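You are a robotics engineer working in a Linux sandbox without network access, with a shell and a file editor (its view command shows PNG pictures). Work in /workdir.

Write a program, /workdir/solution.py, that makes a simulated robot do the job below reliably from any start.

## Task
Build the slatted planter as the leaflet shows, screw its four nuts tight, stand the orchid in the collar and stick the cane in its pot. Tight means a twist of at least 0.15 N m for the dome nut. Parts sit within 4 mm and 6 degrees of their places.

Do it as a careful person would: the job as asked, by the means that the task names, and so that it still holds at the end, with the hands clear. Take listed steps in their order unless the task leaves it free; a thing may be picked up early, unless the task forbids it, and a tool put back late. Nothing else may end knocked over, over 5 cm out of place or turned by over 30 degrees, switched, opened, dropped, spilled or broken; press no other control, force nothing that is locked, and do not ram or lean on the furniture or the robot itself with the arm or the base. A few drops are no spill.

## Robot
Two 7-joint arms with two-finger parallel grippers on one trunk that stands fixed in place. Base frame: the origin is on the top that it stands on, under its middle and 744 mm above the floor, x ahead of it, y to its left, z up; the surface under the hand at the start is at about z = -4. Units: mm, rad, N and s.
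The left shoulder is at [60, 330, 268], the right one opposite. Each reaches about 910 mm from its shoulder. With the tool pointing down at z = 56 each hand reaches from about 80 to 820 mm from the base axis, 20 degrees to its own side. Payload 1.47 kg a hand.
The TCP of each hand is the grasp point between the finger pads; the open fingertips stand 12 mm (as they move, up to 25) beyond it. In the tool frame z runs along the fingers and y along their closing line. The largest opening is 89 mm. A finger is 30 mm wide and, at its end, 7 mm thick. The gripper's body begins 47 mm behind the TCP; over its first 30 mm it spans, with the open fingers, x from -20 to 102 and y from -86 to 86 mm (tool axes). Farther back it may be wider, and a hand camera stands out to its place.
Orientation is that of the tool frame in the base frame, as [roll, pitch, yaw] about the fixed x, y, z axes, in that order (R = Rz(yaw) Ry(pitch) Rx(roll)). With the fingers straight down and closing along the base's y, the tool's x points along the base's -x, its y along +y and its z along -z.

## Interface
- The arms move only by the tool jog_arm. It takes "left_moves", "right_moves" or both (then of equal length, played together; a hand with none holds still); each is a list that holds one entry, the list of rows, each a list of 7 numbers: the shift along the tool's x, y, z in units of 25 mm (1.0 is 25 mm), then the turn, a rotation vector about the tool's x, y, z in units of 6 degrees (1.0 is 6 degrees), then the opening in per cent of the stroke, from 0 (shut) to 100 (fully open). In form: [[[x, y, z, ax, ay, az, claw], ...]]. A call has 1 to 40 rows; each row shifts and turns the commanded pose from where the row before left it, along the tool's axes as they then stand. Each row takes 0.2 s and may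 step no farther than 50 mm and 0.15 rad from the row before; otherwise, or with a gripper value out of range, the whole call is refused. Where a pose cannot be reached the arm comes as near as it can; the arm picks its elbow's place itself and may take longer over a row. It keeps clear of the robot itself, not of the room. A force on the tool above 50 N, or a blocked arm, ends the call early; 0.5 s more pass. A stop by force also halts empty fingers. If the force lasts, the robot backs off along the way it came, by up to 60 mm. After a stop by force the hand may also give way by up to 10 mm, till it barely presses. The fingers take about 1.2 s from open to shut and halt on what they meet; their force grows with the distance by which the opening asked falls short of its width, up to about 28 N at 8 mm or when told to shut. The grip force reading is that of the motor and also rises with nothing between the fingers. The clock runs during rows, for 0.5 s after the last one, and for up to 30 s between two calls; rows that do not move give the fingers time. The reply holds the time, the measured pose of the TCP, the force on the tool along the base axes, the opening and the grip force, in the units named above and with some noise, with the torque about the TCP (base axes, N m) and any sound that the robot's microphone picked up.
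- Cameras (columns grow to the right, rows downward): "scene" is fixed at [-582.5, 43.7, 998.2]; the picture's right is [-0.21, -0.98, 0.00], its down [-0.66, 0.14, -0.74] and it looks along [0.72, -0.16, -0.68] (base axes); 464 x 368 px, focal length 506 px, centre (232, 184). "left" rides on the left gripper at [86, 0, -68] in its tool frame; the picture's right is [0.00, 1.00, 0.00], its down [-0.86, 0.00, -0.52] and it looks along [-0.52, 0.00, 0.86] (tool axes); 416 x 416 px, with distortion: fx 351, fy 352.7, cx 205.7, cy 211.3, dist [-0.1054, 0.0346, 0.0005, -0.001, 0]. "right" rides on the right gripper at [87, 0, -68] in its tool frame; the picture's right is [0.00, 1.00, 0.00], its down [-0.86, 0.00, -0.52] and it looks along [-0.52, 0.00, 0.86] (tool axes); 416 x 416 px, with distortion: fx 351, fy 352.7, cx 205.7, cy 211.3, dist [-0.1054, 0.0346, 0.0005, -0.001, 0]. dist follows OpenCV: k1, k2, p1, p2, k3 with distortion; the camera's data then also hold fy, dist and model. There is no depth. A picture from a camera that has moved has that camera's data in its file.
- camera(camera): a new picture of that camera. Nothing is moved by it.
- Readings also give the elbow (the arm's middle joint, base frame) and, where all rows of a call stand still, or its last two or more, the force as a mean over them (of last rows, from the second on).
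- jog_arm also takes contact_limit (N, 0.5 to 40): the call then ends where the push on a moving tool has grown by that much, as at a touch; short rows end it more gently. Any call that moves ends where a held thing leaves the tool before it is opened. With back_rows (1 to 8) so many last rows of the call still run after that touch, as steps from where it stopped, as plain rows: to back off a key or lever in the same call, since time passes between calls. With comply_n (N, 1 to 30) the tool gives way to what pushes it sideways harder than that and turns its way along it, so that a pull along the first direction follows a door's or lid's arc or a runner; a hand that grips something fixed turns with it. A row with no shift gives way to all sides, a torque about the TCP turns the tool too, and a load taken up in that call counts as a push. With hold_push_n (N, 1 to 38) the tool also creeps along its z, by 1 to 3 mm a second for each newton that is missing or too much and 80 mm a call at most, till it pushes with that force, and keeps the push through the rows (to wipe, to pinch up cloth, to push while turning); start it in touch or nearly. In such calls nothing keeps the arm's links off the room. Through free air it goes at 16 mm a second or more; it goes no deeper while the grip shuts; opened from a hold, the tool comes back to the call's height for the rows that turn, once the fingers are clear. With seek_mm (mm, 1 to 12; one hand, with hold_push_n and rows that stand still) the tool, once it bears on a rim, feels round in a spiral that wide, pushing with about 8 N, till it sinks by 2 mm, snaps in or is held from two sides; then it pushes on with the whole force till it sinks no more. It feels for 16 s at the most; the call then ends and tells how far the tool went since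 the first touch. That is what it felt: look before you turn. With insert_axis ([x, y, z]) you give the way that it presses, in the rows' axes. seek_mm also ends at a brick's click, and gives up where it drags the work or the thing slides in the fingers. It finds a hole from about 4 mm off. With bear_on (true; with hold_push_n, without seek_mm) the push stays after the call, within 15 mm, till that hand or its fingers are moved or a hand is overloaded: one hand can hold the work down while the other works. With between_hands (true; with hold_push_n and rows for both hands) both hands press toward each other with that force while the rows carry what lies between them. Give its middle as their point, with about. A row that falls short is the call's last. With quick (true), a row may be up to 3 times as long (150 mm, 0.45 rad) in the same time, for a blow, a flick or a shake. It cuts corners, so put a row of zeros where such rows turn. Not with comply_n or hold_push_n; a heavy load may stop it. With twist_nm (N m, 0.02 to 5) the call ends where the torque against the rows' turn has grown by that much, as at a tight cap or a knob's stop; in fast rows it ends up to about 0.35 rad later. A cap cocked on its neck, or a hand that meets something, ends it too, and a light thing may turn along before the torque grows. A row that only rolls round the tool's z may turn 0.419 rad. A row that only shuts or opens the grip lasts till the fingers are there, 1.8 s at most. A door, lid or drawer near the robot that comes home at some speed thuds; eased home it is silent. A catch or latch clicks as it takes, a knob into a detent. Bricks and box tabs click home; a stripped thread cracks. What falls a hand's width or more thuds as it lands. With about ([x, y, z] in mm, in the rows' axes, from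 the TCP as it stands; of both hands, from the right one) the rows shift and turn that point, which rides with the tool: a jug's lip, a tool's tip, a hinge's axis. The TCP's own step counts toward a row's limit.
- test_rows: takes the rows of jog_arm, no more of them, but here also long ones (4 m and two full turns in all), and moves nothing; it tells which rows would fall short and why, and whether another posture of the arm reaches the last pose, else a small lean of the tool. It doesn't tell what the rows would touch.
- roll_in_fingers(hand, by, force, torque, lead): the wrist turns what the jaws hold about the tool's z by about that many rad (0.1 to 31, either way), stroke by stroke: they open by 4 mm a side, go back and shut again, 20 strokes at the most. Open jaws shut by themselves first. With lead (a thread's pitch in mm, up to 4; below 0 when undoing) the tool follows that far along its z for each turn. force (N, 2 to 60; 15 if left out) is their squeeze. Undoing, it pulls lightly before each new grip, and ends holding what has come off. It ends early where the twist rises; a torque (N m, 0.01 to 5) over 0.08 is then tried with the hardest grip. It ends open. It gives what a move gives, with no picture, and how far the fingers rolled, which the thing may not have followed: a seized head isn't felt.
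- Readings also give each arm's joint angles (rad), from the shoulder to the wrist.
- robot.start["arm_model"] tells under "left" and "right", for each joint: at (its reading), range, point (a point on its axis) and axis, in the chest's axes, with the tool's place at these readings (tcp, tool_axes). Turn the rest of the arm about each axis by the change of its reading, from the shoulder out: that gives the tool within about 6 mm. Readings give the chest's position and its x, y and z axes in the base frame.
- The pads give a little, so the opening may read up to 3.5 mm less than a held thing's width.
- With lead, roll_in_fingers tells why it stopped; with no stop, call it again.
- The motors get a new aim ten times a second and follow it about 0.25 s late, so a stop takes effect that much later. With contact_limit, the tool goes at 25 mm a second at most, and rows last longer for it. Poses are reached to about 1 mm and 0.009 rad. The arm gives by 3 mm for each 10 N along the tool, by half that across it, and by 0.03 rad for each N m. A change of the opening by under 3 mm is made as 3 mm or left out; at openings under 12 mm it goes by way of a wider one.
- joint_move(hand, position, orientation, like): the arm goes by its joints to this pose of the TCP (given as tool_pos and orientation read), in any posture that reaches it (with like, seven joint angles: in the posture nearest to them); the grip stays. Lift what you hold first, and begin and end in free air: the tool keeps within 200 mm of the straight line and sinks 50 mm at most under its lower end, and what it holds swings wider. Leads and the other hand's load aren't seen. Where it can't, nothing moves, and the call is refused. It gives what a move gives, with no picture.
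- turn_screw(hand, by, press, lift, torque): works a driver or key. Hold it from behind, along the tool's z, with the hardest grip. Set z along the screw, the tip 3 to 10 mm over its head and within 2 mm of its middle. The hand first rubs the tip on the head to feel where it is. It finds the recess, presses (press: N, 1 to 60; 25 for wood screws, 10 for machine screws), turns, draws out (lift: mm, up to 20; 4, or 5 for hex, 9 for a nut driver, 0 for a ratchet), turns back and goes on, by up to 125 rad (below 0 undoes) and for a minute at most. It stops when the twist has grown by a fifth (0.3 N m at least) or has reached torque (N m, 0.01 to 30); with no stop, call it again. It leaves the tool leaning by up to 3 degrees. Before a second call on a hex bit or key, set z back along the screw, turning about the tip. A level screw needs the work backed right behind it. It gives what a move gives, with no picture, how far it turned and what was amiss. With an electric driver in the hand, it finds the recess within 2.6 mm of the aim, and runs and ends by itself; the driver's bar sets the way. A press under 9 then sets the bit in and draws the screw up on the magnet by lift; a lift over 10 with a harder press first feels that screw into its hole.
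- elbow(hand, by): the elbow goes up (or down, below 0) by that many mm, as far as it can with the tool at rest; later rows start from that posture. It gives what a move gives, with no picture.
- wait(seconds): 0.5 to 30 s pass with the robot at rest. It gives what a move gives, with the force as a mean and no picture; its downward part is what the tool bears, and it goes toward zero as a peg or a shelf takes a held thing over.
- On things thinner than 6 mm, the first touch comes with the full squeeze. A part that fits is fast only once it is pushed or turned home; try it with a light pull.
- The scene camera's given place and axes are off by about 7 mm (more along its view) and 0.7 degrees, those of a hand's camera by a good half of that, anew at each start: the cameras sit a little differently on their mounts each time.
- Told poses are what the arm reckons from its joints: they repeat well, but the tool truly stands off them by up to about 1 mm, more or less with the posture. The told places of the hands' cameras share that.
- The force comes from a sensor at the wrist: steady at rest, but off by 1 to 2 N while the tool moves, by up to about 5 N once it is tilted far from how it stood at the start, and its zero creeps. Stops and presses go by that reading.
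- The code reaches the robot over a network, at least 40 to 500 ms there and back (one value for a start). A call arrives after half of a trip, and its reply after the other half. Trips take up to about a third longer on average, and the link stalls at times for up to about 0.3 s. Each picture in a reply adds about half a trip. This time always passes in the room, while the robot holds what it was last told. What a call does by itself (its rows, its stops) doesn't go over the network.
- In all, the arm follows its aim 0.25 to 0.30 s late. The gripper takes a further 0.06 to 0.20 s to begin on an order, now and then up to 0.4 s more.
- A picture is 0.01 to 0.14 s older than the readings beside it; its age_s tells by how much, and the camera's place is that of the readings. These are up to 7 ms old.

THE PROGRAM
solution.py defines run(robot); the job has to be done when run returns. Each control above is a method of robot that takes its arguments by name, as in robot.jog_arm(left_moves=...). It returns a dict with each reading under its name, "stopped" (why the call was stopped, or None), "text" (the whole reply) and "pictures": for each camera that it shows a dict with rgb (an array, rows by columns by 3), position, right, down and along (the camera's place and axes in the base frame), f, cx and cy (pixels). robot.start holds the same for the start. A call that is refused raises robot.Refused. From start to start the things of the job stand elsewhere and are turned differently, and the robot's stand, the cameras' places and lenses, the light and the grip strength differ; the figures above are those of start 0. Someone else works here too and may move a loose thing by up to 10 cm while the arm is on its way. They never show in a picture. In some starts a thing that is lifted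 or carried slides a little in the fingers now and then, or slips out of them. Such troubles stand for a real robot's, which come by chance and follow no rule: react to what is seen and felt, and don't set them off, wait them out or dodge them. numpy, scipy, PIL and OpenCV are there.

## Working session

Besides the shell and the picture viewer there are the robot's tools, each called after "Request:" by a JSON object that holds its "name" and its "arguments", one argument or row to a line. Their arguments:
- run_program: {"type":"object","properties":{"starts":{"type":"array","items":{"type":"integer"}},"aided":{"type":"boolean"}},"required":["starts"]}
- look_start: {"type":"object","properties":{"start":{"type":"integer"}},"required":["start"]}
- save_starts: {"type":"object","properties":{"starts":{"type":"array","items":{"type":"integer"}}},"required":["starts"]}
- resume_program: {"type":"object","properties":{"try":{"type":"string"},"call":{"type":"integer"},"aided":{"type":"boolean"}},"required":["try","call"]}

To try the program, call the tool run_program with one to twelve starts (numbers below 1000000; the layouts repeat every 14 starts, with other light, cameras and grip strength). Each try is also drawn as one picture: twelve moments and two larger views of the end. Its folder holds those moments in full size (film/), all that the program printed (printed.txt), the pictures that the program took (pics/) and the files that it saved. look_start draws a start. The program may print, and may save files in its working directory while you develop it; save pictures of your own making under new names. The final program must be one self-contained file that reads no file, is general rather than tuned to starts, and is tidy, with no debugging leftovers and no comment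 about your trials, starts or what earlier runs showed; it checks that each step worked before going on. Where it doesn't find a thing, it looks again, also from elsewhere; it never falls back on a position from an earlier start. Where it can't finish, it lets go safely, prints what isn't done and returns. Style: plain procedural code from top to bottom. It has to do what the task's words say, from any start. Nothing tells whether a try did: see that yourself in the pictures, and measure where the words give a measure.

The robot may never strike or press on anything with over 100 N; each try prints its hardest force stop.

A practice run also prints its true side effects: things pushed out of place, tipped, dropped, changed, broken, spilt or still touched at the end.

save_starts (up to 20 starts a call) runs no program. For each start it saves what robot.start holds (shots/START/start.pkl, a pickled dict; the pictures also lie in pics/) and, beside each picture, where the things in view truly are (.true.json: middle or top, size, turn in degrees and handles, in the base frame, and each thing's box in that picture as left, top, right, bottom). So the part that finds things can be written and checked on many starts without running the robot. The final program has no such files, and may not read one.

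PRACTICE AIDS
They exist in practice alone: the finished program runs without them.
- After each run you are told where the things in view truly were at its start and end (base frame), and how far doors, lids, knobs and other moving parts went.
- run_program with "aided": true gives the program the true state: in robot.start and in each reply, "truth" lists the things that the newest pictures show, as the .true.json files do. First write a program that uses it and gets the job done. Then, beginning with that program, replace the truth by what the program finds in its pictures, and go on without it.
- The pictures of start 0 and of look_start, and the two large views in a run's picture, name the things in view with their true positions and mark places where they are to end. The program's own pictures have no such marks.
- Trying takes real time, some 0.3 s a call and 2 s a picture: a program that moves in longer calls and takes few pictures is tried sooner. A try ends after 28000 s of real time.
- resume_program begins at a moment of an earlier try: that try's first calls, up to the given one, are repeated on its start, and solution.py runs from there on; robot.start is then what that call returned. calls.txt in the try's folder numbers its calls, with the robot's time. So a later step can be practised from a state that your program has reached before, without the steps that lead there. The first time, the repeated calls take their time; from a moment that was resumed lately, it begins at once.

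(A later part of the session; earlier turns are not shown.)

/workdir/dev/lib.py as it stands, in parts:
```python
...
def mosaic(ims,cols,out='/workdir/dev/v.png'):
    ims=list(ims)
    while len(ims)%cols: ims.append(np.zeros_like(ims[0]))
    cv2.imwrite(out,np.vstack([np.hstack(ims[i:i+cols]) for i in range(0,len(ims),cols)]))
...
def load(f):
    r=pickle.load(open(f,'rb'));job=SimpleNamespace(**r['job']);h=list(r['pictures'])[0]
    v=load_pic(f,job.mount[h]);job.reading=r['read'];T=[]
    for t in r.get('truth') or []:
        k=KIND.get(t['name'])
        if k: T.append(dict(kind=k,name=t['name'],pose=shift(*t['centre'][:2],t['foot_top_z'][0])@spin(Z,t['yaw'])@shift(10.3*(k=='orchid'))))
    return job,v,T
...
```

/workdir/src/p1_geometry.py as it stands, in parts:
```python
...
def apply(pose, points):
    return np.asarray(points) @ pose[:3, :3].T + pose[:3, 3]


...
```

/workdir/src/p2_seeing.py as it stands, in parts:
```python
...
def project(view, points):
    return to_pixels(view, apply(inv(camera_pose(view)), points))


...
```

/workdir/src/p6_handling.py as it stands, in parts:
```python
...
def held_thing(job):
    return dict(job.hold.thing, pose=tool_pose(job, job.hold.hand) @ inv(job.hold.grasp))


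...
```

```bash
cd /workdir; cat src/p5*.py src/p3*.py
```

```text
# ---------------------------------------------------------------- looking round

# For each kind: how many there are, the cell size of the maps in which they are sought, and a sure sighting's score.
STOCK = {"leaflet": (1, 8, 0.63), "frame": (1, 4, 0.42), "holder": (1, 4, 0.53), "orchid": (1, 4, 0.45),
         "slat": (10, 3, 0.5), "nut": (4, 3, 0.46)}
STATIONS = [(350, 0), (350, -450), (350, 450), (700, -250), (700, 250), (50, -650), (50, 650), (550, -750), (550, 750),
            (900, 0), (100, 0), (200, -900), (200, 900)]
# How far a thing on the table may be from where it was sighted.
ON_TABLE = {"frame": (4, 4, 1, 0.1, 0.1, 2), "holder": (3, 3, 1, 0.1, 0.1, 3), "orchid": (4, 4, 1, 0.1, 0.1, 4),
            "slat": (2.5, 2.5, 1, 0.1, 0.1, 2), "nut": (2.5, 2.5, 1, 0.1, 0.1, 0)}


def of_kind(job, kind):
    return [thing for thing in job.things if thing["kind"] == kind]


def missing(job, kind):
    return STOCK[kind][0] - len(of_kind(job, kind)) - len(fitted(job, kind))


def screens(job, without=None):
    """The things that may hide others."""
    return [thing for thing in obstacles(job, without) if thing["kind"] != "table"]


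def views_from(job, hand, poses):
    """Takes a picture from each of these tool poses that the arm can get to."""
    for pose in poses:
        cost, posture = free_posture(job, hand, pose)
        try:
            arrived = cost < np.inf and travel(job, hand, posture)
        except job.robot.Refused:
            continue
        if arrived:
            yield look(job, hand)


def sweep(job, hand, place):
    """Views all round a place, taken by turning the wrist above it."""
    outward = heading(place[:2] - SHOULDER[hand][:2])
    way = MIRROR[hand] * np.copysign(1, joints(job, hand)[6])
    return list(views_from(job, hand, [shift(*place[:2], 430) @ spin(Z, outward + way * degrees) @ DOWN
                                       for degrees in range(30, 360, 60)]))


def viewpoints(job, hand, point, distance, count, leans=(-12, 12, 36, 60, 75)):
    """Easy tool poses from which the camera faces a point, each as unlike the ones before as can be."""
    stand_off = shift(0.517 * distance - 86, 0, 68 - 0.856 * distance)
    poses = [shift(*point) @ spin(Z, degrees) @ spin(Y, lean) @ DOWN @ stand_off
             for degrees in range(0, 360, 30) for lean in leans]
    poses = [pose for pose in poses if pose[X, 3] > 0]
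    costs = np.array([free_posture(job, hand, pose)[0] + tilt(pose @ DOWN) / 60 for pose in poses])
    novelty = np.full(len(poses), 2.0)
    for _ in range(min(count, np.sum(costs < np.inf))):
        best = np.argmax(novelty - 0.5 * costs)
        costs[best] = np.inf
        novelty = np.minimum(novelty, [norm(step_between(pose, poses[best])[3:]) for pose in poses])
        yield poses[best]


def is_pale(job, views, slat):
    top = apply(slat["pose"], np.linspace((-45, 0, 0), (45, 0, 0), 19)[None])[..., :2]
    masks = [view.free for view in views]
    pale, dark = (level_map(job, views, masks, stuff, top, SLAT_HEIGHT).mean() for stuff in ("pale", "dark"))
    return bool(pale > dark)


def sharpen(views, thing, spread):
    """Corrects a thing's pose by its edges in all views that show it well."""
    fits = [fit(view, thing, spread) for view in views]
    steps = [step_between(thing["pose"], pose) for pose, share in fits if share > 0.7]
    if steps:
        thing["pose"] = thing["pose"] @ step_pose(np.median(steps, 0) * (1, 1, 0, 0, 0, 1))


def adopt(job, views, thing):
    """Adds a sighted thing to the known ones, with what belongs to it."""
    if thing["kind"] == "leaflet":
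        thing["parts"] = [("sheet", spin(Y, 30))]
        sharpen(views, thing, (6, 10, 2, 0.1, 0.1, 1.5))
        job.things.append(find_wall(job, views, thing))
    elif thing["kind"] == "frame":
        job.frame, thing["parts"] = thing, job.built
    elif thing["kind"] == "holder" and not of_kind(job, "cane"):
        job.things.append({"kind": "cane", "pose": shift(*apply(thing["pose"], (0, 0, 3)))})
    elif thing["kind"] == "orchid":
        turn_orchid(job, views, thing, screens(job), 180)
    elif thing["kind"] == "slat":
        thing["pale"] = is_pale(job, views, thing)
    job.things.append(thing)


def add_sighted(job, views, kinds):
    """Adopts the missing things of these kinds that the views surely show. Returns the places of doubtful ones."""
    doubtful = []
    for kind in kinds:
        _, cell, sure = STOCK[kind]
        wanted = missing(job, kind)
        if wanted > 0 and views:
            for thing in sightings(job, views, kind, np.array([250, 0]), 950, cell, screens(job))[:wanted]:
                if thing["score"] > sure:
                    adopt(job, views, thing)
                else:
                    doubtful.append(thing["pose"][:2, 3])
    return doubtful


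def views_of(job, place):
    """Two views of a place on the table, from high enough to clear whatever may stand there."""
    for hand in sorted(HANDS, key=lambda each: abs(norm(place - SHOULDER[each][:2]) - 500)):
        park(job, OTHER[hand])
        set_fingers(job, hand, STROKE)
        views = list(views_from(job, hand, viewpoints(job, hand, (*place, job.table), 480, 2, (-12, 12))))
        if views:
            return views
    return []


def search(job, kinds, views):
    """Looks at doubtful sightings, and at one station after another, till nothing of these kinds is missing."""
    visited = []
    while True:
        places = [place for place in [*add_sighted(job, views, kinds), *np.array(STATIONS)]
                  if all(norm(place - other) > 120 for other in visited)]
        if not places or not any(missing(job, kind) > 0 for kind in kinds):
            return
        visited.append(places[0])
        views += views_of(job, places[0])


def take_stock(job, first):
    """Finds all loose parts anew, beginning at a place."""
    views, places = [], [first, *(thing["pose"][:2, 3] for thing in job.things if thing["kind"] in ON_TABLE)]
    while places:
        views += views_of(job, places[0])
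        places = [place for place in places if norm(place - places[0]) > 180]
    kept = {"wall", "leaflet", "frame"}
    for thing in [job.frame, *of_kind(job, "orchid")]:
        if any(locate(job, view, thing) for view in views if shows(view, thing)):
            kept.add(thing["kind"])
    job.things = [thing for thing in job.things if thing["kind"] in kept]
    search(job, STOCK, views)


def calibrate(job, hand):
    """Finds how the camera truly sits on a hand, and the table's height, from unlike views of the frame."""
    park(job, OTHER[hand])
    frame, matches = job.frame, []
    others = screens(job, frame)
    for view in views_from(job, hand, list(viewpoints(job, hand, apply(frame["pose"], (0, 0, 40)), 300, 7))):
        for seen in sightings(job, [view], "frame", frame["pose"][:2, 3], 130, 3, [])[:1]:
            for spread in ((3, 3, 5, 0.5, 0.5, 1.5), (1, 1, 2, 0.5, 0.5, 0.5)):
                seen["pose"], share = fit(view, seen, spread, others)
            if seen["pose"][:3, X] @ frame["pose"][:3, X] < 0:
                seen["pose"] = seen["pose"] @ spin(Z, 180)
            if share > 0.6:
                matches.append(match_edges(view, seen, others, 2))
                frame["pose"] = seen["pose"]
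    if len(matches) < 3:
        raise RuntimeError(f"the {hand} camera did not see the frame well")
    step = np.zeros(12)
    for tolerance in (20, 2, 0.5):
        step = adjust(matches, frame["pose"], np.repeat((10, 0.02, 5, 0.01), 3), tolerance, step)
    pose = frame["pose"] @ step_pose(step[:6])
    if np.median([np.median(abs(misfit(match, pose, step[6:]))) for match in matches]) > 1:
        raise RuntimeError("the views of the frame do not agree")
    job.mount[hand] += step[6:]
    job.table = pose[Z, 3]
    frame["pose"] = upright(pose)


def colours_ahead(view):
    """The colours that a view shows on the table ahead of the robot."""
    pixels = project(view, np.dstack([make_grid((300, 0), 150, 6) * (1, 2.2), np.zeros((51, 51))]))
    return sample(view.colour, pixels)[sample(view.free, pixels) > 0]


def survey(job):
    """Finds the room and the parts, and calibrates both hands' cameras. Each new try looks from nearer the robot."""
    job.things, views, places = [], [], dict(job.lookouts)
    for hand in HANDS:
        job.lookouts[hand] = (places[hand] + (300, -200 * MIRROR[hand])) / 2
        set_fingers(job, hand, STROKE)
        glide(job, hand, shift(z=430 - job.aim[hand][Z, 3]) @ job.aim[hand])
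    for hand in sorted(HANDS, key=lambda each: abs(places[each][Y])):
        own = sweep(job, hand, np.minimum(places[hand], (470 if views else 400, np.inf)))
        colours = [colour for view in own for colour in colours_ahead(view)]
        if not colours:
            raise RuntimeError(f"the {hand} camera did not see the table")
        job.table_colour[hand] = np.median(colours, 0)
        views += own
        job.things = []
        add_sighted(job, views, ["leaflet"])
    if missing(job, "leaflet"):
        raise RuntimeError("the leaflet was not found")
    search(job, ["frame", "holder", "orchid"], views)
    if missing(job, "frame"):
        raise RuntimeError("the frame was not found")
    for hand in sorted(HANDS, key=lambda each: -norm(job.frame["pose"][:3, 3] - SHOULDER[each])):
        calibrate(job, hand)
    job.things = [job.frame]
    search(job, STOCK, views)


def guesses(job, view, thing, others):
    """Poses, with their spreads, at which a view may show a thing: where it was, near there, and farther off."""
    spread = np.array(ON_TABLE[thing["kind"]])
    if thing is job.frame:
        yield thing["pose"], spread / 4
    yield thing["pose"], spread
    for reach in (25, 130):
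        for seen in sightings(job, [view], thing["kind"], thing["pose"][:2, 3], reach, 2.5, others)[:3]:
            if thing["kind"] == "nut":
                seen["pose"][:3, :3] = thing["pose"][:3, :3]
            yield seen["pose"] @ spin(Z, 180 * (seen["pose"][:3, X] @ thing["pose"][:3, X] < 0)), spread


def best_fit(view, thing, trials, others, enough):
    """The best fit for some trials, each a pose and a spread. They are only made till one fits well enough."""
    best = None, -1.0
    for guess, spread in trials:
        pose, share = fit(view, dict(thing, pose=guess), spread, others)
        if share > best[1] + 0.03:
            best = pose, share
        if share > enough:
            break
    return best


def locate(job, view, thing):
    """Measures a thing on the table anew, also if it has been moved. Tells whether the view shows it."""
    kind = thing["kind"]
    if kind == "cane":
        return any(locate_cane(job, view, thing, holder) for holder in of_kind(job, "holder"))
    if job.hold:
        view.free = cv2.erode(unhidden(view, [held_thing(job)]), np.ones((5, 5)))
    others = [other for other in screens(job, thing) if other["kind"] != "cane"]
    pose, share = best_fit(view, thing, guesses(job, view, thing, others), others, 0.9 if kind == "slat" else 0.78)
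    if share < 0.6:
        return False
    thing["pose"] = upright(pose)
    if kind == "orchid":
        turn_orchid(job, [view], thing, others, 24)
        thing["pose"] = upright(fit(view, thing, (1, 1, 1, 0.1, 0.1, 4), others)[0])
    return True


def locate_cane(job, view, cane, holder):
    """Measures the holder, and then how the cane leans in it."""
    if not locate(job, view, holder):
        return False
    plumb = {"kind": "cane", "pose": shift(*apply(holder["pose"], (0, 0, 3)))}
    cane["pose"], share = fit(view, plumb, (0.7, 0.7, 0.5, 3, 3, 0), screens(job, cane))
    return share > 0.55


def views_round(job, hand, thing):
    """Views of a thing: from where the hand is, and then, as long as more are wanted, from other sides."""
    yield look(job, hand)
    yield from views_from(job, hand, viewpoints(job, hand, apply(thing["pose"], BOUNDS[thing["kind"]][0]), 380, 3))


def relocate(job, hand, thing):
    if not any(locate(job, view, thing) for view in views_round(job, hand, thing)):
        raise RuntimeError(f"the {thing['kind']} is not where it was seen")


# ---------------------------------------------------------------- measuring things by their edges

# Round parts (x, y, lower z and radius, upper z and radius) and the rims of holes (x, y, z, radius).
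DRUMS = {
    "frame": [(x, y, DECK_TOP, 2.8, ROD_TIP, 2.8) for x, y in RODS] + [(0, 0, DECK_TOP, 27.5, COLLAR_TOP, 27.5)],
    "nut": [(0, 0, 0, 11.2, 10, 11.2)],
    "orchid": [(0, 0, 0, 22, 78, 25), (0, 0, 82, 27.5, 98, 27.5)],
    "cane": [(0, 0, 0, 3.1, 115, 3.1), (0, 0, 116, 6.8, 130, 6.8)],
}
DOME_MIDDLE, DOME_RADII = np.array([0, 0, 10.0]), np.array([10.5, 10.5, 8.0])
RIMS = {
    "slat": [(x, 0, SLAT_HEIGHT, 3.75) for x in (-ROD_OFFSET, ROD_OFFSET)],
    "orchid": [(0, 0, 98, 24.2)],
}


def outline(kind, eye):
    """Short pieces (start, end) of the edges that a thing shows to an eye, in the thing's frame."""
    def pieces(points):
        return np.stack([points[:-1], points[1:]], 1)

    def line(start, end):
        return pieces(np.linspace(start, end, int(norm(end - start) / 6) + 3))

    def circle(x, y, z, radius, angles):
        return (x, y, z) + radius * np.column_stack([np.cos(angles), np.sin(angles), 0 * angles])

    edges = [pieces(circle(*rim, np.linspace(0, 2 * np.pi, 25))) for rim in RIMS.get(kind, [])]
    for solid, k in product(SOLIDS[kind] if kind != "orchid" else [], (X, Y, Z)):
        middle, half = solid[:3], solid[3:6]
        for signs in product((-1, 1), repeat=2):
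            side = np.insert(signs, k, 0)
            if not solid[6] and np.sum(side * (eye - middle) > half) == 1:
                along = np.eye(3)[k] * (half - 1)
                edges.append(line(middle + side * half - along, middle + side * half + along))
    for x, y, low, low_radius, high, high_radius in DRUMS.get(kind, []):
        radius_at_eye = low_radius + (high_radius - low_radius) * (eye[Z] - low) / (high - low)
        facing = np.arctan2(eye[Y] - y, eye[X] - x)
        seen = np.arccos(min(1, radius_at_eye / np.hypot(eye[X] - x, eye[Y] - y)))
        for z, radius, end_seen in ((low, low_radius, eye[Z] < low), (high, high_radius, eye[Z] > high)):
            angles = np.linspace(seen, 2 * np.pi * end_seen - seen, int(5 * np.sqrt(radius)))
            edges += [pieces(circle(x, y, z, radius, facing + angles))] if end_seen or seen > 0.3 else []
        sides = facing + np.array([-seen, seen] if seen > 0.3 else [])
        edges += map(line, circle(x, y, low, low_radius, sides), circle(x, y, high, high_radius, sides))
    if kind == "orchid" and abs(eye[Y]) < 0.3 * norm(eye - (0, 0, SOIL_TOP)):
        edges += [pieces(leaf[leaf[:, 2] > 5][:, (0, 2, 1)] * (1, side, 1)) for leaf in LEAVES for side in (-1, 1)]
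    if kind == "nut":
        toward = (eye - DOME_MIDDLE) / DOME_RADII
        axes = spin(Z, heading(toward))[:3, :3] @ turn(Y, np.arccos(toward[Z] / norm(toward)))
        rim = circle(0, 0, 1 / norm(toward), 1, np.linspace(0, 2 * np.pi, 60)) @ axes.T
        edges.append(pieces(DOME_MIDDLE + DOME_RADII * rim[rim[:, Z] > 0.1]))
    return np.vstack([np.empty((0, 2, 3)), *edges])


def visible_outline(view, thing, others):
    """The pieces of the outline of a thing and its parts that neither these nor the other things hide."""
    eye = camera_pose(view)[:3, 3]
    edges = np.vstack([apply(part["pose"], outline(part["kind"], apply(inv(part["pose"]), eye)))
                       for part in members([thing])])
    points = edges.mean(1)[:, None]
    rays = points + (eye - points) / norm(eye - points, axis=2, keepdims=True) * np.arange(1, 12, 0.3)[:, None] ** 2
    balls = np.dstack([rays, 0 * rays[..., 0]])
    return apply(inv(thing["pose"]), edges[(gap(balls, [thing], 0.0) > -0.4) & (gap(balls, others, 1.1) > 1)])


def edge_pixels(view, local_edges):
    """Middles and normals in the picture of edge pieces that are given in the camera's frame."""
    ends = to_pixels(view, local_edges)
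    along = ends[..., 1, :] - ends[..., 0, :]
    return ends.mean(-2), along[..., ::-1] * (1, -1) / (norm(along, axis=-1, keepdims=True) + 1e-9)


def match_edges(view, thing, others, span):
    """For each piece of a thing's outline, the strongest edge in the picture within some pixels of it."""
    edges = visible_outline(view, thing, others)
    pixels, normals = edge_pixels(view, apply(inv(camera_pose(view)) @ thing["pose"], edges))
    offsets = np.arange(-span - 1, span + 1.01, 0.25)
    across = pixels[:, None] + offsets[:, None] * normals[:, None]
    profile = sum(sample(view.contrast, across + aside * normals[:, None, ::-1] * (1, -1), cv2.INTER_CUBIC)
                  for aside in (-1.2, 0, 1.2)) / 3
    slope = norm(profile[:, 4:] - profile[:, :-4], axis=2)
    before, here, after, offsets = slope[:, :-2], slope[:, 1:-1], slope[:, 2:], offsets[3:-3]
    strength = here * (here >= np.maximum(before, after)) * np.exp(-((offsets / span) ** 2))
    exact = offsets + np.clip((before - after) / (before - 2 * here + after - 1e-9), -1, 1) / 8
    offset = np.take_along_axis(exact, strength.argmax(1)[:, None], 1)
    keep = sample(view.free, across, cv2.INTER_NEAREST).all(1)
    return SimpleNamespace(view=view, points=edges.mean(1)[keep], pixels=(pixels + offset * normals)[keep],
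                           normals=normals[keep], weights=ramp(strength.max(1), 0.05, 0.4)[keep])


def misfit(match, pose, mount_step=np.zeros(6)):
    camera = match.view.told @ step_pose(match.view.mount + mount_step)
    return ((to_pixels(match.view, apply(inv(camera) @ pose, match.points)) - match.pixels) * match.normals).sum(1)


def adjust(matches, pose, spread, tolerance, step=np.zeros(12)):
    """The steps of a thing's pose and of the camera's mount, twelve numbers, that best explain matched edges."""
    def errors(trial):
        return np.concatenate([m.weights * misfit(m, pose @ step_pose(trial[:6]), trial[6:]) for m in matches])

    for _ in range(4):
        error = errors(step)
        slopes = np.column_stack([(errors(step + nudge * 1e-3) - error) * 1e3 for nudge in np.diag(spread)])
        weighted = slopes.T / (1 + (error / tolerance) ** 2)
        step = step - spread * np.linalg.solve(weighted @ slopes + np.eye(12), weighted @ error + step / spread)
    return step


def fit(view, thing, spread, others=()):
    """The pose at which a thing's outline lies on the picture's edges, and the share of it that then does.

    The spread tells how far the thing may be from its pose: along its axes in mm and about them in degrees.
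    """
    spread = np.r_[spread[:3], np.radians(spread[3:]), np.zeros(6)] + 1e-6
    edges = visible_outline(view, thing, others)
    if len(edges) < 12:
        return thing["pose"], 0.0
    steps = np.random.default_rng(0).normal(size=(3000, 12)) * spread * np.linspace(0, 1.4, 3000)[:, None] ** 0.5
    axes = Rotation.from_rotvec(steps[:, 3:6]).as_matrix()
    trials = np.einsum("nij,ekj->neki", axes, edges[::len(edges) // 150 + 1]) + steps[:, None, None, :3]
    pixels, normals = edge_pixels(view, apply(inv(camera_pose(view)) @ thing["pose"], trials))
    down, right = np.gradient(cv2.GaussianBlur(view.contrast, (0, 0), 2), axis=(0, 1))
    slope = norm(sample(right, pixels) * normals[..., :1] + sample(down, pixels) * normals[..., 1:], axis=2)
    step = steps[np.argmax((sample(view.free, pixels) * slope / (slope + 0.25)).sum(1))]
    for span in (6, 4, 2.5, 2):
        match = match_edges(view, dict(thing, pose=thing["pose"] @ step_pose(step[:6])), others, span)
        step = adjust([match], thing["pose"], spread, span / 4, step)
    pose = thing["pose"] @ step_pose(step[:6])
    return pose, np.sum(match.weights * (abs(misfit(match, pose)) < 1.2)) / max(len(match.weights), len(edges) / 3)
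```

```bash
cd /workdir; cat src/p2*.py; cat dev/build.py dev/debug.py
```

```text
# ---------------------------------------------------------------- pictures

def make_view(picture, hand, mount, robot_balls):
    """A picture prepared for measuring. The mount corrects the told place of the camera."""
    smooth = cv2.GaussianBlur(picture["rgb"].astype(np.float32), (0, 0), 0.7) + 4
    red, green, blue = np.moveaxis(np.log(smooth), -1, 0)
    r, g, b = np.moveaxis(smooth, -1, 0) / np.sqrt(4 * cv2.GaussianBlur(smooth.mean(2), (0, 0), 12))
    axes = Rotation.from_matrix(np.column_stack([picture["right"], picture["down"], picture["along"]]))
    view = SimpleNamespace(hand=hand, lens=picture, mount=mount, told=make_pose(picture["position"], axes.as_matrix()),
                           colour=np.dstack([green, red - green, green - blue]),
                           contrast=np.dstack([(r + g + b) / 3, 2 * (r - g), g - b]),
                           free=np.ones(green.shape, np.uint8))
    balls = moved(inv(camera_pose(view)), robot_balls)
    balls = balls[(balls[:, Z] > balls[:, 3] + 5) & (norm(balls[:, :2], axis=1) < balls[:, Z] + balls[:, 3])]
    angles = np.arange(0, 2 * np.pi, 0.5)
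    circle = np.column_stack([np.cos(angles), np.sin(angles), 0 * angles])
    for ball in balls:
        blank(view.free, to_pixels(view, ball[:3] + circle * (1.15 * ball[3] + 1.5)))
    return view


def camera_pose(view):
    return view.told @ step_pose(view.mount)


def to_pixels(view, points):
    """Where points, given in the camera's frame, show in the picture."""
    lens = view.lens
    k1, k2, p1, p2, _ = lens["dist"]
    depth = np.maximum(points[..., Z], 1)
    x, y = points[..., X] / depth, points[..., Y] / depth
    r2 = np.minimum(x * x + y * y, 2)
    gain = 1 + k1 * r2 + k2 * r2 * r2
    u = x * gain + 2 * p1 * x * y * (r2 < 2) + p2 * (r2 + 2 * x * x) * (r2 < 2)
    v = y * gain + 2 * p2 * x * y * (r2 < 2) + p1 * (r2 + 2 * y * y) * (r2 < 2)
    return np.stack([u * lens["f"] + lens["cx"], v * lens["fy"] + lens["cy"]], -1)


def project(view, points):
    return to_pixels(view, apply(inv(camera_pose(view)), points))


def sample(image, pixels, how=cv2.INTER_LINEAR):
    """The image's values at a two-dimensional array of pixels; zero outside the image."""
    return cv2.remap(image, np.clip(pixels, -9, 9999).astype(np.float32), None, how)


def blank(mask, pixels):
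    cv2.fillConvexPoly(mask, cv2.convexHull(np.round(np.clip(pixels, -1e4, 1e4)).astype(np.int32)), 0)


def shows(view, thing):
    """Whether the middle of a thing lies in the free part of a picture."""
    return sample(view.free, project(view, apply(thing["pose"], [[BOUNDS[thing["kind"]][0]]]))).all()


def unhidden(view, things):
    """The mask of the pixels that show neither the robot nor one of these things."""
    mask = view.free.copy()
    for thing in members(things):
        for points in apply(inv(camera_pose(view)) @ thing["pose"], corners(SOLIDS[thing["kind"]])):
            if points[:, Z].min() > 10:
                blank(mask, to_pixels(view, points))
    return mask


# ---------------------------------------------------------------- finding things by colour and shape

def likeness(stuff, colour):
    """How much an image looks like a stuff, from 0 to 1. Its colours are differences from the table's."""
    light, red, yellow = np.moveaxis(colour, -1, 0)
    table = ramp(abs(red), 0.1, 0.05) * ramp(abs(yellow), 0.18, 0.11) * ramp(light, -1.1, -0.8)
    wood = ramp(red + 0.4 * yellow, 0.12, 0.24)
    pale = wood * ramp(light - red, -0.85, -0.55)
    if stuff in ("ink", "bare"):
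        darker = cv2.morphologyEx(cv2.GaussianBlur(light, (0, 0), 2), cv2.MORPH_BLACKHAT, np.ones((61, 61)))
        return ramp(darker, 0.12, 0.3) if stuff == "ink" else ramp(darker, 0.3, 0.12)
    if stuff == "edge":
        blurred = cv2.GaussianBlur(colour * np.float32((0.5, 1, 1)), (0, 0), 1.5)
        return ramp(norm(cv2.morphologyEx(blurred, cv2.MORPH_GRADIENT, np.ones((5, 5))), axis=2), 0.03, 0.15)
    return {"table": table, "wood": wood, "pale": pale, "dark": wood - pale,
            "petal": (1 - table) * (1 - wood) * ramp(light, -0.9, -0.4),
            "brass": ramp(yellow + 0.3 * red, 0.12, 0.26) * ramp(yellow - 0.6 * red, -0.05, 0.05) * ramp(red, 0, 0.08),
            "leaf": ramp(red + 0.2 * light, -0.04, -0.16)}[stuff]


def tint(job, view):
    """A view's colours as differences from the table's, whatever the exposure."""
    colour = view.colour - job.table_colour[view.hand]
    table = (likeness("table", colour) > 0.5) & (view.free > 0)
    return colour - np.float32((np.median(colour[table, 0]) if table.mean() > 0.05 else 0, 0, 0))


def level_map(job, views, masks, stuff, grid, height):
    """How well a stuff at this height over a grid of table points would agree with the views."""
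    points = np.dstack([grid, np.broadcast_to(job.table + height, grid.shape[:2])])
    total, weights = np.full(grid.shape[:2], 0.003), np.full(grid.shape[:2], 0.01)
    for view, mask in zip(views, masks):
        local = apply(inv(camera_pose(view)), points).astype(np.float32)
        layers = np.dstack([likeness(stuff, tint(job, view)) * mask, mask])
        seen = sample(layers.astype(np.float32), to_pixels(view, local))
        weight = 500**2 / (local**2).sum(-1)
        total += weight * seen[..., 0]
        weights += weight * seen[..., 1]
    return (total / weights).astype(np.float32)


def make_grid(centre, reach, cell):
    steps = np.arange(-int(reach / cell), int(reach / cell) + 1) * cell
    return np.dstack(np.meshgrid(centre[X] + steps, centre[Y] + steps, indexing="ij"))


def cue(stuff, weight, height, half_x, half_y, corner=0, middles=((0, 0),), border=None):
    """A stuff that should show in level patches of a thing, or in a border at some distance around them."""
    patch = np.array([block(*middle, -999, 999, half_x, half_y, corner) for middle in middles], float)
    return SimpleNamespace(stuff=stuff, weight=weight, height=height, patch=patch, border=border or (-999, 0))


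# The leaflet's rows: their height and weight, and the places of their pictures and of the spaces between these.
PRINT = [(31, 0.45, (152, 24, -128), (95, 80, -35, -50, -65, -185)),
         (108, 0.4, (150, 50, -50, -150), (100, 0, -100)), (184, 0.25, (150, 50, -50, -150), (100, 0, -100))]
# For each kind: the headings to try, in degrees, and the cues.
LOOKS = {
    "leaflet": (range(0, 360, 3), [
        cue(stuff, weight, z, 4, half, middles=[(0.577 * z, y) for y in places])
        for z, weight, pictures, spaces in PRINT for stuff, half, places in (("ink", 14, pictures), ("bare", 6, spaces))]),
    "holder": (range(0, 90, 6), [
        cue("wood", 0.5, 2, 30, 30), cue("pale", 0.5, 33, 22, 22), cue("table", 0.7, 0, 30, 30, border=(5, 13))]),
    "orchid": (range(0, 180, 10), [
        cue("dark", 0.2, 5, 22, 22, 22), cue("dark", 0.2, 50, 24, 24, 24), cue("dark", 0.3, 92, 27, 27, 27),
        cue("leaf", 0.4, 114, 12, 8, middles=[(-43, 0), (43, 0)]), cue("table", 0.2, 0, 27, 27, 27, border=(20, 60))]),
    "slat": (range(0, 180, 3), [
        cue("wood", 0.5, 2, 74, 9), cue("wood", 0.5, 13, 74, 9), cue("table", 0.8, 0, 74, 9, border=(6, 13))]),
    "nut": ([0], [
        cue("brass", 0.5, 3, 11, 11, 11), cue("brass", 0.5, 10, 11, 11, 11),
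        cue("table", 0.8, 0, 11, 11, 11, border=(6, 13))]),
}


def fitted(job, kind):
    """The places on the frame that things of a kind have been fitted to."""
    return [place for each, place in job.built if each == kind]


def frame_looks(layers):
    """The headings to try and the cues for the frame with so many layers of slats on it."""
    tops = [cue("pale", 0.45 if layers else 0.9, DECK_TOP, 74, 9, middles=[(0, y) for y in range(-56, 57, 28)])]
    for layer in range(layers):
        height = DECK_TOP + (layer + 1) * SLAT_HEIGHT
        tops.append(cue("pale", 0.45, height, 74, 9, middles=[(0, -56), (0, 56)]) if layer % 2 else
                    cue("dark", 0.45, height, 9, 74, middles=[(-56, 0), (56, 0)]))
    return range(0, 180, 3), [cue("wood", 0.3, 7, 9, 74, middles=[(-56, 0), (56, 0)]),
                              cue("table", 0.25 if layers else 0.6, 15, 74, 70, border=(9, 20)), *tops[-2:]]


def sightings(job, views, kind, centre, reach, cell, known):
    """Places around a centre where the views show an upright thing of a kind, the likeliest first."""
    headings, cues = frame_looks(len(fitted(job, "slat")) // 2) if kind == "frame" else LOOKS[kind]
    extent = max(norm(corners(c.patch)[..., :2], axis=-1).max() + c.border[1] for c in cues) + cell
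    grid, kernel = make_grid(centre, reach + extent, cell), make_grid((0, 0), extent, cell)
    masks = [unhidden(view, known) for view in views]
    maps = [level_map(job, views, masks, c.stuff, grid, c.height) for c in cues]
    best, turned = np.zeros((2,) + grid.shape[:2])
    for degrees in headings:
        score = 1.0
        for c, agreement in zip(cues, maps):
            distance = distance_to(c.patch, kernel @ spin(Z, degrees)[:2, :3])
            share = ramp(np.minimum(distance - c.border[0], c.border[1] - distance), -cell / 2, cell / 2)
            score -= c.weight * (1 - cv2.filter2D(agreement, -1, share / share.sum()))
        turned[score > best] = degrees
        best = np.maximum(best, score)
    peaks = (best > 0.35) & (best >= cv2.dilate(best, np.ones((5, 5)))) & (norm(grid - centre[:2], axis=2) < reach)
    found = []
    for i, j in sorted(np.argwhere(peaks), key=lambda peak: -best[tuple(peak)]):
        pose = shift(*grid[i, j], job.table) @ spin(Z, turned[i, j])
        if gap(moved(pose, np.array([[0, 0, 12, 6.0]])), found + known) > 0:
            found.append({"kind": kind, "pose": pose, "score": best[i, j]})
    return found


def find_wall(job, views, leaflet):
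    """The wall rises from the strongest straight edge behind the leaflet."""
    grid = make_grid((0, 0), 900, 4)
    places = apply(leaflet["pose"], np.dstack([grid, 0 * grid[..., 0]]))[..., :2]
    edges = level_map(job, views, [unhidden(view, [leaflet]) for view in views], "edge", places, 0)
    line = np.linspace((0, -750, 0), (0, 750, 0), 300)[None]
    lines = [spin(Z, degrees) @ shift(depth) for degrees in np.arange(-25, 25.1, 0.5) for depth in range(170, 420, 4)]
    foot = max(lines, key=lambda pose: sample(edges, (apply(pose, line)[..., 1::-1] + 900) / 4).mean())
    return {"kind": "wall", "pose": leaflet["pose"] @ foot}


def turn_orchid(job, views, orchid, known, leeway):
    """Turns the orchid, by some degrees at the most, to where its leaves agree best with the views.

    Where it may be the wrong way round, its flowers count as well.
    """
    masks = [unhidden(view, known) for view in views]
    poses = [orchid["pose"] @ spin(Z, degrees) for degrees in range(-leeway, leeway, 2)]
    marks = {"leaf": [(x, y * half, z) for x, z, half in np.vstack(LEAVES) if half > 5 for y in (-0.8, 0, 0.8)]}
    if leeway > 90:
        marks["petal"] = [(x + dx, y, z + dz) for x, y, z in FLOWERS for dx in (-7, 0, 7) for dz in (-7, 0, 7)]
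    score = 0
    for stuff, points in marks.items():
        points = np.array([apply(pose, points) for pose in poses])
        score += level_map(job, views, masks, stuff, points[..., :2], points[..., Z] - job.table).mean(1)
    orchid["pose"] = poses[np.argmax(sum(np.roll(score, step) for step in (-1, 0, 1)))]


# build.py final | dev [only=python-list] [resume=RUN:STEP] [extra=file]
import sys,glob,pickle,base64,zlib
src=''.join(open(f).read() for f in sorted(glob.glob('/workdir/src/p*.py')))
if sys.argv[1]!='final':
    o=dict(a.split('=',1) for a in sys.argv[2:]);res=None
    if 'resume' in o:
        run,step=o['resume'].split(':');st,n=pickle.load(open(f'/workdir/runs/{run}/state{int(step):02d}.pkl','rb'))
        res=(base64.b64encode(zlib.compress(pickle.dumps(st))).decode(),int(step),n);print('resume',run,'call',n)
    if 'extra' in o: src+='\n'+open(o['extra']).read()
    src+=f"\n_ONLY={o.get('only')}\n_RESUME={res!r}\n"+open('/workdir/dev/debug.py').read()
compile(src,'s','exec');open('/workdir/solution.py','w').write(src);print(len(src.splitlines()),'lines')


# ======== DEV HOOKS ========
import pickle as _pk, time as _tm, base64 as _b64, zlib as _zl
np.set_printoptions(precision=2,suppress=True,linewidth=220)
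_G={'n':0,'t0':_tm.time()}
def _sb(a,b):
    s=step_between(a,b);return np.r_[s[:3],np.degrees(s[3:])]
def _ps(p): return '(%.1f %.1f %.1f h%.1f t%.1f)'%(*p[:3,3],heading(p[:3,0]),tilt(p))
class _R:
    def __init__(s,r): s.r=r;s.start=r.start;s.Refused=r.Refused
    def __getattr__(s,k):
        def f(**kw):
            try: r=getattr(s.r,k)(**kw)
            except s.r.Refused as e: print('  REFUSED',k,{a:np.round(b,2) if a!='hand' else b for a,b in kw.items() if 'moves' not in a},e);raise
            _G['n']+=1;n=_G['n']
            h=kw.get('hand') or ('left' if 'left_moves' in kw else 'right')
            if k=='camera':
                j=_G['job'];p=r['pictures'][kw['camera']]
                _pk.dump(dict(pictures=r['pictures'],truth=r.get('truth'),read={a:b for a,b in j.reading.items() if a!='pictures'},job=_state(j)),open('v%04d.pkl'%n,'wb'));print('  #%d pic'%n)
            elif h+'_tool_pos' in r:
                print('  #%d %.0fs %s %s'%(n,r['time_s'],k[:5],h[0]),np.array(r[h+'_tool_pos']),'F',r[h+'_ft_force'],'oF%.0f'%r[OTHER[h]+'_ft_force'][2],'M',r[h+'_moment'],'q7',r[h+'_joint angles'][6],'w',r[h+'_width'],r[h+'_finger_force'],'q',np.array(r[h+'_joint angles']) if k=='joint_move' else '',{a:b for a,b in kw.items() if a not in('hand','position','orientation','like') and 'moves' not in a} or '','STOP '+r['stopped'][:130] if r['stopped'] else '',{a:b for a,b in r.items() if not a.startswith(('stopped','left_','right_','chest','left joints','right joints')) and a not in('text','stopped','time_s','truth','pictures')} or '')
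            if 'truth' in r:
                _G['truth']=r['truth'];K=_G.setdefault('known',list(s.start.get('truth') or []));j=_G['job']
                for t in r['truth']:
                    c=np.array(t['centre'])
                    if j.hold and j.hold.thing['kind'] in t['name'] and h+'_tool_pos' in r and r[j.hold.hand+'_width']>4 and norm(c-r[j.hold.hand+'_tool_pos'])<(90 if 'orchid' in t['name'] else 62): continue
                    if k!='camera' and not any(u['name']==t['name'] and norm(c-u['centre'])<4 for u in K):
                        K.append(t);print('  NEWPOS',t['name'],t['centre'],t['yaw'],t['tilt'],t['size'])
            return r
        return f
def _state(j): return {k:v for k,v in vars(j).items() if k not in('robot','reading')}
def _trace(name,show):
    f=globals()[name]
    def g(*a,**k):
        t=_tm.process_time();r=f(*a,**k);m=show(r,*a,**k)
        if m: print(' ',name,m,'[%.1fs]'%(_tm.process_time()-t))
        return r
    globals()[name]=g
_trace('fit',lambda r,v,t,*a,**k:'%s %s d%s share %.2f'%(t['kind'],_ps(r[0]),_sb(t['pose'],r[0]),r[1]))
_trace('sightings',lambda r,j,v,kind,*a,**k:kind+' '+' '.join('%.2f(%d,%d,%d)'%(t['score'],*t['pose'][:2,3],heading(t['pose'][:3,0])) for t in r[:12]))
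_trace('calibrate',lambda r,j,h:'%s %s %s frame %s'%(h,j.mount[h][:3],np.degrees(j.mount[h][3:]),_ps(j.frame['pose'])))
_trace('glide',lambda r,j,h,g,*a,**k:'err %s %s'%(tool_pose(j,h)[:3,3]-g[:3,3],_sb(g,tool_pose(j,h))[3:]))
_trace('travel',lambda r,j,h,g,*a,**k:'err %s'%(tool_pose(j,h)[:3,3]-j.aim[h][:3,3]))
_trace('best_hold',lambda r,*a,**k:'%.2f %s %s pick %.2f grasp %s'%(r[0],r[1].hand,_ps(r[1].thing['pose']),r[1].cost,_ps(r[1].grasp@DOWN)) if r[1] else 'none')
_begin,_list=begin,list_steps
def begin(robot):
    j=_G['job']=_begin(_R(robot))
    if _RESUME: vars(j).update(_pk.loads(_zl.decompress(_b64.b64decode(_RESUME[0]))));_G['n']=_RESUME[2]
    if j.frame and 'parts' not in j.frame:
        j.frame['parts']=j.built;of_kind(j,'leaflet')[0]['parts']=[('sheet',spin(Y,30))]
    return j
def list_steps():
    def wrapped(i,name,step):
        def g(j,*a):
            print('STEP',i,name,'call',_G['n'],'real %.0fs'%(_tm.time()-_G['t0']))
            if i not in _G: _G[i]=1;_pk.dump((_state(j),_G['n']),open('state%02d.pkl'%i,'wb'))
            step(j,*a)
            if _G.get('truth'): print('TRUTH',[(t['name'][-6:],t['centre'],t['yaw'],t['tilt']) for t in _G['truth'] if 'slat' not in t['name']])
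            _G[i+1]=1;_pk.dump((_state(j),_G['n']),open('state%02d.pkl'%(i+1),'wb'))
        return g
    L=[(n,wrapped(i,n,s),a) for i,(n,s,a) in enumerate(_list())]
    return [x for i,x in enumerate(L) if i>=(_RESUME[1] if _RESUME else 0) and (_ONLY is None or i in _ONLY)]
_run=run
def run(robot):
    import traceback
    try: _run(robot)
    except Exception: print('CRASH',traceback.format_exc())
    print('END real %.0fs calls %d'%(_tm.time()-_G['t0'],_G['n']));print(' '*2500)
```

```bash
cd /workdir; cat dev/lib.py dev/ed.py dev/t50.py; grep -n "STEP 16" runs/023_start50/printed.txt | head -2; awk '/STEP 16/{f=1} f' runs/023_start50/printed.txt | grep -E "pic|fit pivot|fit cane|best_hold" | head -24 | cut -c1-150
```

```text
import sys,glob,pickle,time
for _f in sorted(glob.glob('/workdir/src/p*.py')): exec(compile(open(_f).read(),_f,'exec'))
np.set_printoptions(precision=2,suppress=True,linewidth=220)
KIND={'planter frame':'frame','dark slat':'slat','pale slat':'slat','dome nut':'nut','potted orchid':'orchid','orchid cane':'holder'}
def load_survey(s,n=12):
    d=pickle.load(open(glob.glob(f'/workdir/runs/00[56]_start{s}/survey.pkl')[0],'rb'))
    job=SimpleNamespace(table=-4.,mount={h:np.zeros(6) for h in HANDS},table_colour={})
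    views=[]
    for v in d['views']:
        if v['cam']=='scene': continue
        balls=np.vstack([arm_balls(h,v['q'][h],hand_balls(88.8)) for h in HANDS])
        views.append(make_view(v,v['cam'],job.mount[v['cam']],balls))
    views=views[:n]
    g=make_grid((300,0),150,6)*[1,2.2];P=np.dstack([g,0*g[...,0]-4])
    for h in HANDS:
        c=[sample(v.colour,project(v,P))[sample(v.free,project(v,P))>0] for v in views if v.hand==h]
        if c: job.table_colour[h]=np.median(np.vstack(c),0)
    T=[]
    for t in d['truth']:
        k=KIND.get(t['name'])
        if k:
            p=shift(*t['centre'][:2],t['foot_top_z'][0])@spin(Z,t['yaw'])
            if k=='orchid': p=p@shift(10.3)
            T.append(dict(kind=k,pose=p,name=t['name']))
    return job,views,T
def draw(view,things,scale=1,mask=True):
    im=view.lens['rgb'].copy()
    if mask: im[view.free==0]=im[view.free==0]//2+np.array([0,0,100],np.uint8)
    im=cv2.resize(im,None,fx=scale,fy=scale,interpolation=cv2.INTER_CUBIC)
    for t in things:
        for pts in apply(inv(camera_pose(view))@t['pose'],corners(SOLIDS[t['kind']])):
            if pts[:,2].min()>10:
                u=np.clip((to_pixels(view,pts)+.5)*scale-.5,-1e4,1e4)
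                cv2.polylines(im,[cv2.convexHull(u.round().astype(np.int32))],True,(255,0,255),1)
    return im[::-1,::-1,::-1]
def mosaic(ims,cols,out='/workdir/dev/v.png'):
    ims=list(ims)
    while len(ims)%cols: ims.append(np.zeros_like(ims[0]))
    cv2.imwrite(out,np.vstack([np.hstack(ims[i:i+cols]) for i in range(0,len(ims),cols)]))
def load_pic(f,mount):
    r=pickle.load(open(f,'rb'));h,p=list(r['pictures'].items())[0];rd=r['read']
    v=make_view(p,h,mount,np.vstack([arm_balls(k,rd[k+'_joint angles'],hand_balls(rd[k+'_width'])) for k in HANDS]))
    v.tool=make_pose(rd[h+'_tool_pos'],Rotation.from_euler('xyz',rd[h+'_orientation']).as_matrix());v.read=rd
    return v
def draw_fit(view,thing,others=(),size=500,zoom=True):
    m=match_edges(view,thing,others,2);u=project(view,apply(thing['pose'],m.points))
    lo=np.clip(u.min(0)-15,0,415);sz=(u.max(0)-lo).max()+15
    if not zoom: lo,sz=np.zeros(2),416
    z=size/sz
    im=cv2.warpAffine(view.lens['rgb'],np.array([[z,0,-lo[0]*z],[0,z,-lo[1]*z]]),(size,size),flags=cv2.INTER_CUBIC)
    for a,b,k in zip(u,m.pixels,m.weights):
        A=tuple(((a-lo)*z).round().astype(int));B=tuple(((b-lo)*z).round().astype(int))
        cv2.line(im,A,B,(255,0,0));cv2.circle(im,A,1,(0,255,255) if k>.5 else (255,0,255),-1)
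    return im[::-1,::-1,::-1]
def sb(a,b):
    s=step_between(a,b);return np.r_[s[:3],np.degrees(s[3:])]
def load(f):
    r=pickle.load(open(f,'rb'));job=SimpleNamespace(**r['job']);h=list(r['pictures'])[0]
    v=load_pic(f,job.mount[h]);job.reading=r['read'];T=[]
    for t in r.get('truth') or []:
        k=KIND.get(t['name'])
        if k: T.append(dict(kind=k,name=t['name'],pose=shift(*t['centre'][:2],t['foot_top_z'][0])@spin(Z,t['yaw'])@shift(10.3*(k=='orchid'))))
    return job,v,T
def load_sweep(run,n=12):
    if run.isdigit(): 
        job,views,T=load_survey(int(run));job.things=[];job.built=[];return job,views,T
    fs=sorted(glob.glob(f'/workdir/runs/{run}/v*.pkl'))
    st=pickle.load(open(f'/workdir/runs/{run}/state01.pkl','rb'))[0]
    job=SimpleNamespace(table=-4.,mount={h:np.zeros(6) for h in HANDS},table_colour=st['table_colour'],things=[],built=[])
    views=[load_pic(f,np.zeros(6)) for f in fs[:n]]
    return job,views,st['things']
def sub(f,a,b,n=1):
    s=open(f).read();assert s.count(a)>=1,(f,a);open(f,'w').write(s.replace(a,b) if n==0 else s.replace(a,b,n))
def between(f,a,b,new):
    s=open(f).read();i=s.index(a);j=s.index(b,i) if b else len(s);open(f,'w').write(s[:i]+new+s[j:])
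P1,P2,P3,P4,P5,P6,P7=[f'/workdir/src/{n}.py' for n in 'p1_geometry p2_seeing p3_fitting p4_moving p5_survey p6_handling p7_job'.split()]
# replay all in-hand measurements of a batch with the current code
from lib import *
import re
R={}
for d in sorted(glob.glob(f'/workdir/runs/{sys.argv[1]}_start*')):
    for f in sorted(glob.glob(d+'/v*.pkl')):
        r=pickle.load(open(f,'rb'));h=r['job']['hold']
        if not h or h.thing['kind'] not in sys.argv[2:]: continue
        job,v,T=load(f);h=job.hold;k=h.thing['kind']
        w=[w for w in PINCHES[k] if abs(w.grasp-h.way.grasp).max()<1e-6]
        if not w or opening(job,h.hand)<4: continue
        h.way=w[0];g=h.grasp.copy();p0=held_thing(job)['pose']
        import lib
        S=[];_f=lib.fit
        def ff(*a): r=_f(*a);S.append(round(r[1],2));return r
        lib.fit=ff;ok=measure_hold(job,v);lib.fit=_f
        dd=sb(p0,held_thing(job)['pose'])
        R.setdefault(k,[]).append(np.r_[dd,max(S)])
        if k in('cane','orchid') or not ok or len(S)>1 and k=='slat': print(d[-2:],f[-8:-4],k,'lean %d'%tilt(h.way.grasp@DOWN),dd,S)
for k in R: print(k,len(R[k]),np.std(R[k],0),np.percentile(np.array(R[k])[:,6],[5,25,50]))
1198:STEP 16 the cane call 654 real 4606s
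1377:STEP 16 the cane call 749 real 4820s
  best_hold 0.73 right (322.0 -396.0 -4.0 h0.0 t0.0) pick 0.05 grasp (7.0 -0.0 141.0 h180.0 t0.0) [0.1s]
  #657 pic
  fit cane (321.2 -395.4 -4.3 h0.0 t3.0) d[-0.02  0.21 -0.06  1.77  2.41 -0.  ] share 0.95 [0.1s]
  #663 pic
  fit pivot (334.1 -400.7 166.6 h-179.9 t3.6) d[ 0.37 -0.45  0.16  0.04 -0.75 -0.  ] share 0.94 [0.1s]
  #665 pic
  fit pivot (481.1 -48.2 355.4 h-172.2 t1.0) d[-0.42  0.31 -0.32  0.14 -0.27  0.  ] share 0.86 [0.1s]
  fit pivot (478.8 -48.4 353.9 h-172.2 t3.1) d[ 1.87  0.23 -1.92  0.31  3.79  0.  ] share 0.90 [0.1s]
  #668 pic
  #671 pic
  #674 pic
  #677 pic
  #680 pic
  #683 pic
  #686 pic
  #689 pic
  #692 pic
  #695 pic
  #698 pic
  #701 pic
  #704 pic
  #707 pic
  #710 pic
  #713 pic
```

```bash
cd /workdir/dev; cat > t60.py <<'E'
from lib import *
ims=[];n=0
for d in sorted(glob.glob('/workdir/runs/02[0-9]_start*'))+sorted(glob.glob('/workdir/runs/01[5-9]_start*')):
    fs=sorted(glob.glob(d+'/v*.pkl'))[-45:]
    for f in fs:
        r=pickle.load(open(f,'rb'));h=r['job']['hold']
        if not h or h.thing['kind']!='cane' or r['read'][h.hand+'_width']<4: continue
        job,v,T=load(f);t=held_thing(job)
        if norm(t['pose'][:3,3]-job.frame['pose'][:3,3])<200: continue
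        u=project(v,apply(t['pose'],[[0,0,0]]))[0]
        z=2;lo=u-(35,30)
        im=cv2.warpAffine(v.lens['rgb'],np.array([[z,0,-lo[0]*z],[0,z,-lo[1]*z]]),(140,240),flags=cv2.INTER_CUBIC)[...,::-1].copy()
        cv2.putText(im,d[-10:-8]+d[-2:]+f[-7:-4],(2,12),0,.45,(0,0,255));ims.append(im);print(f[14:],end=' ')
mosaic(ims[:40],10)
E
python3 t60.py > cane_pics.txt; wc -w cane_pics.txt
```

```text
58 cane_pics.txt
```

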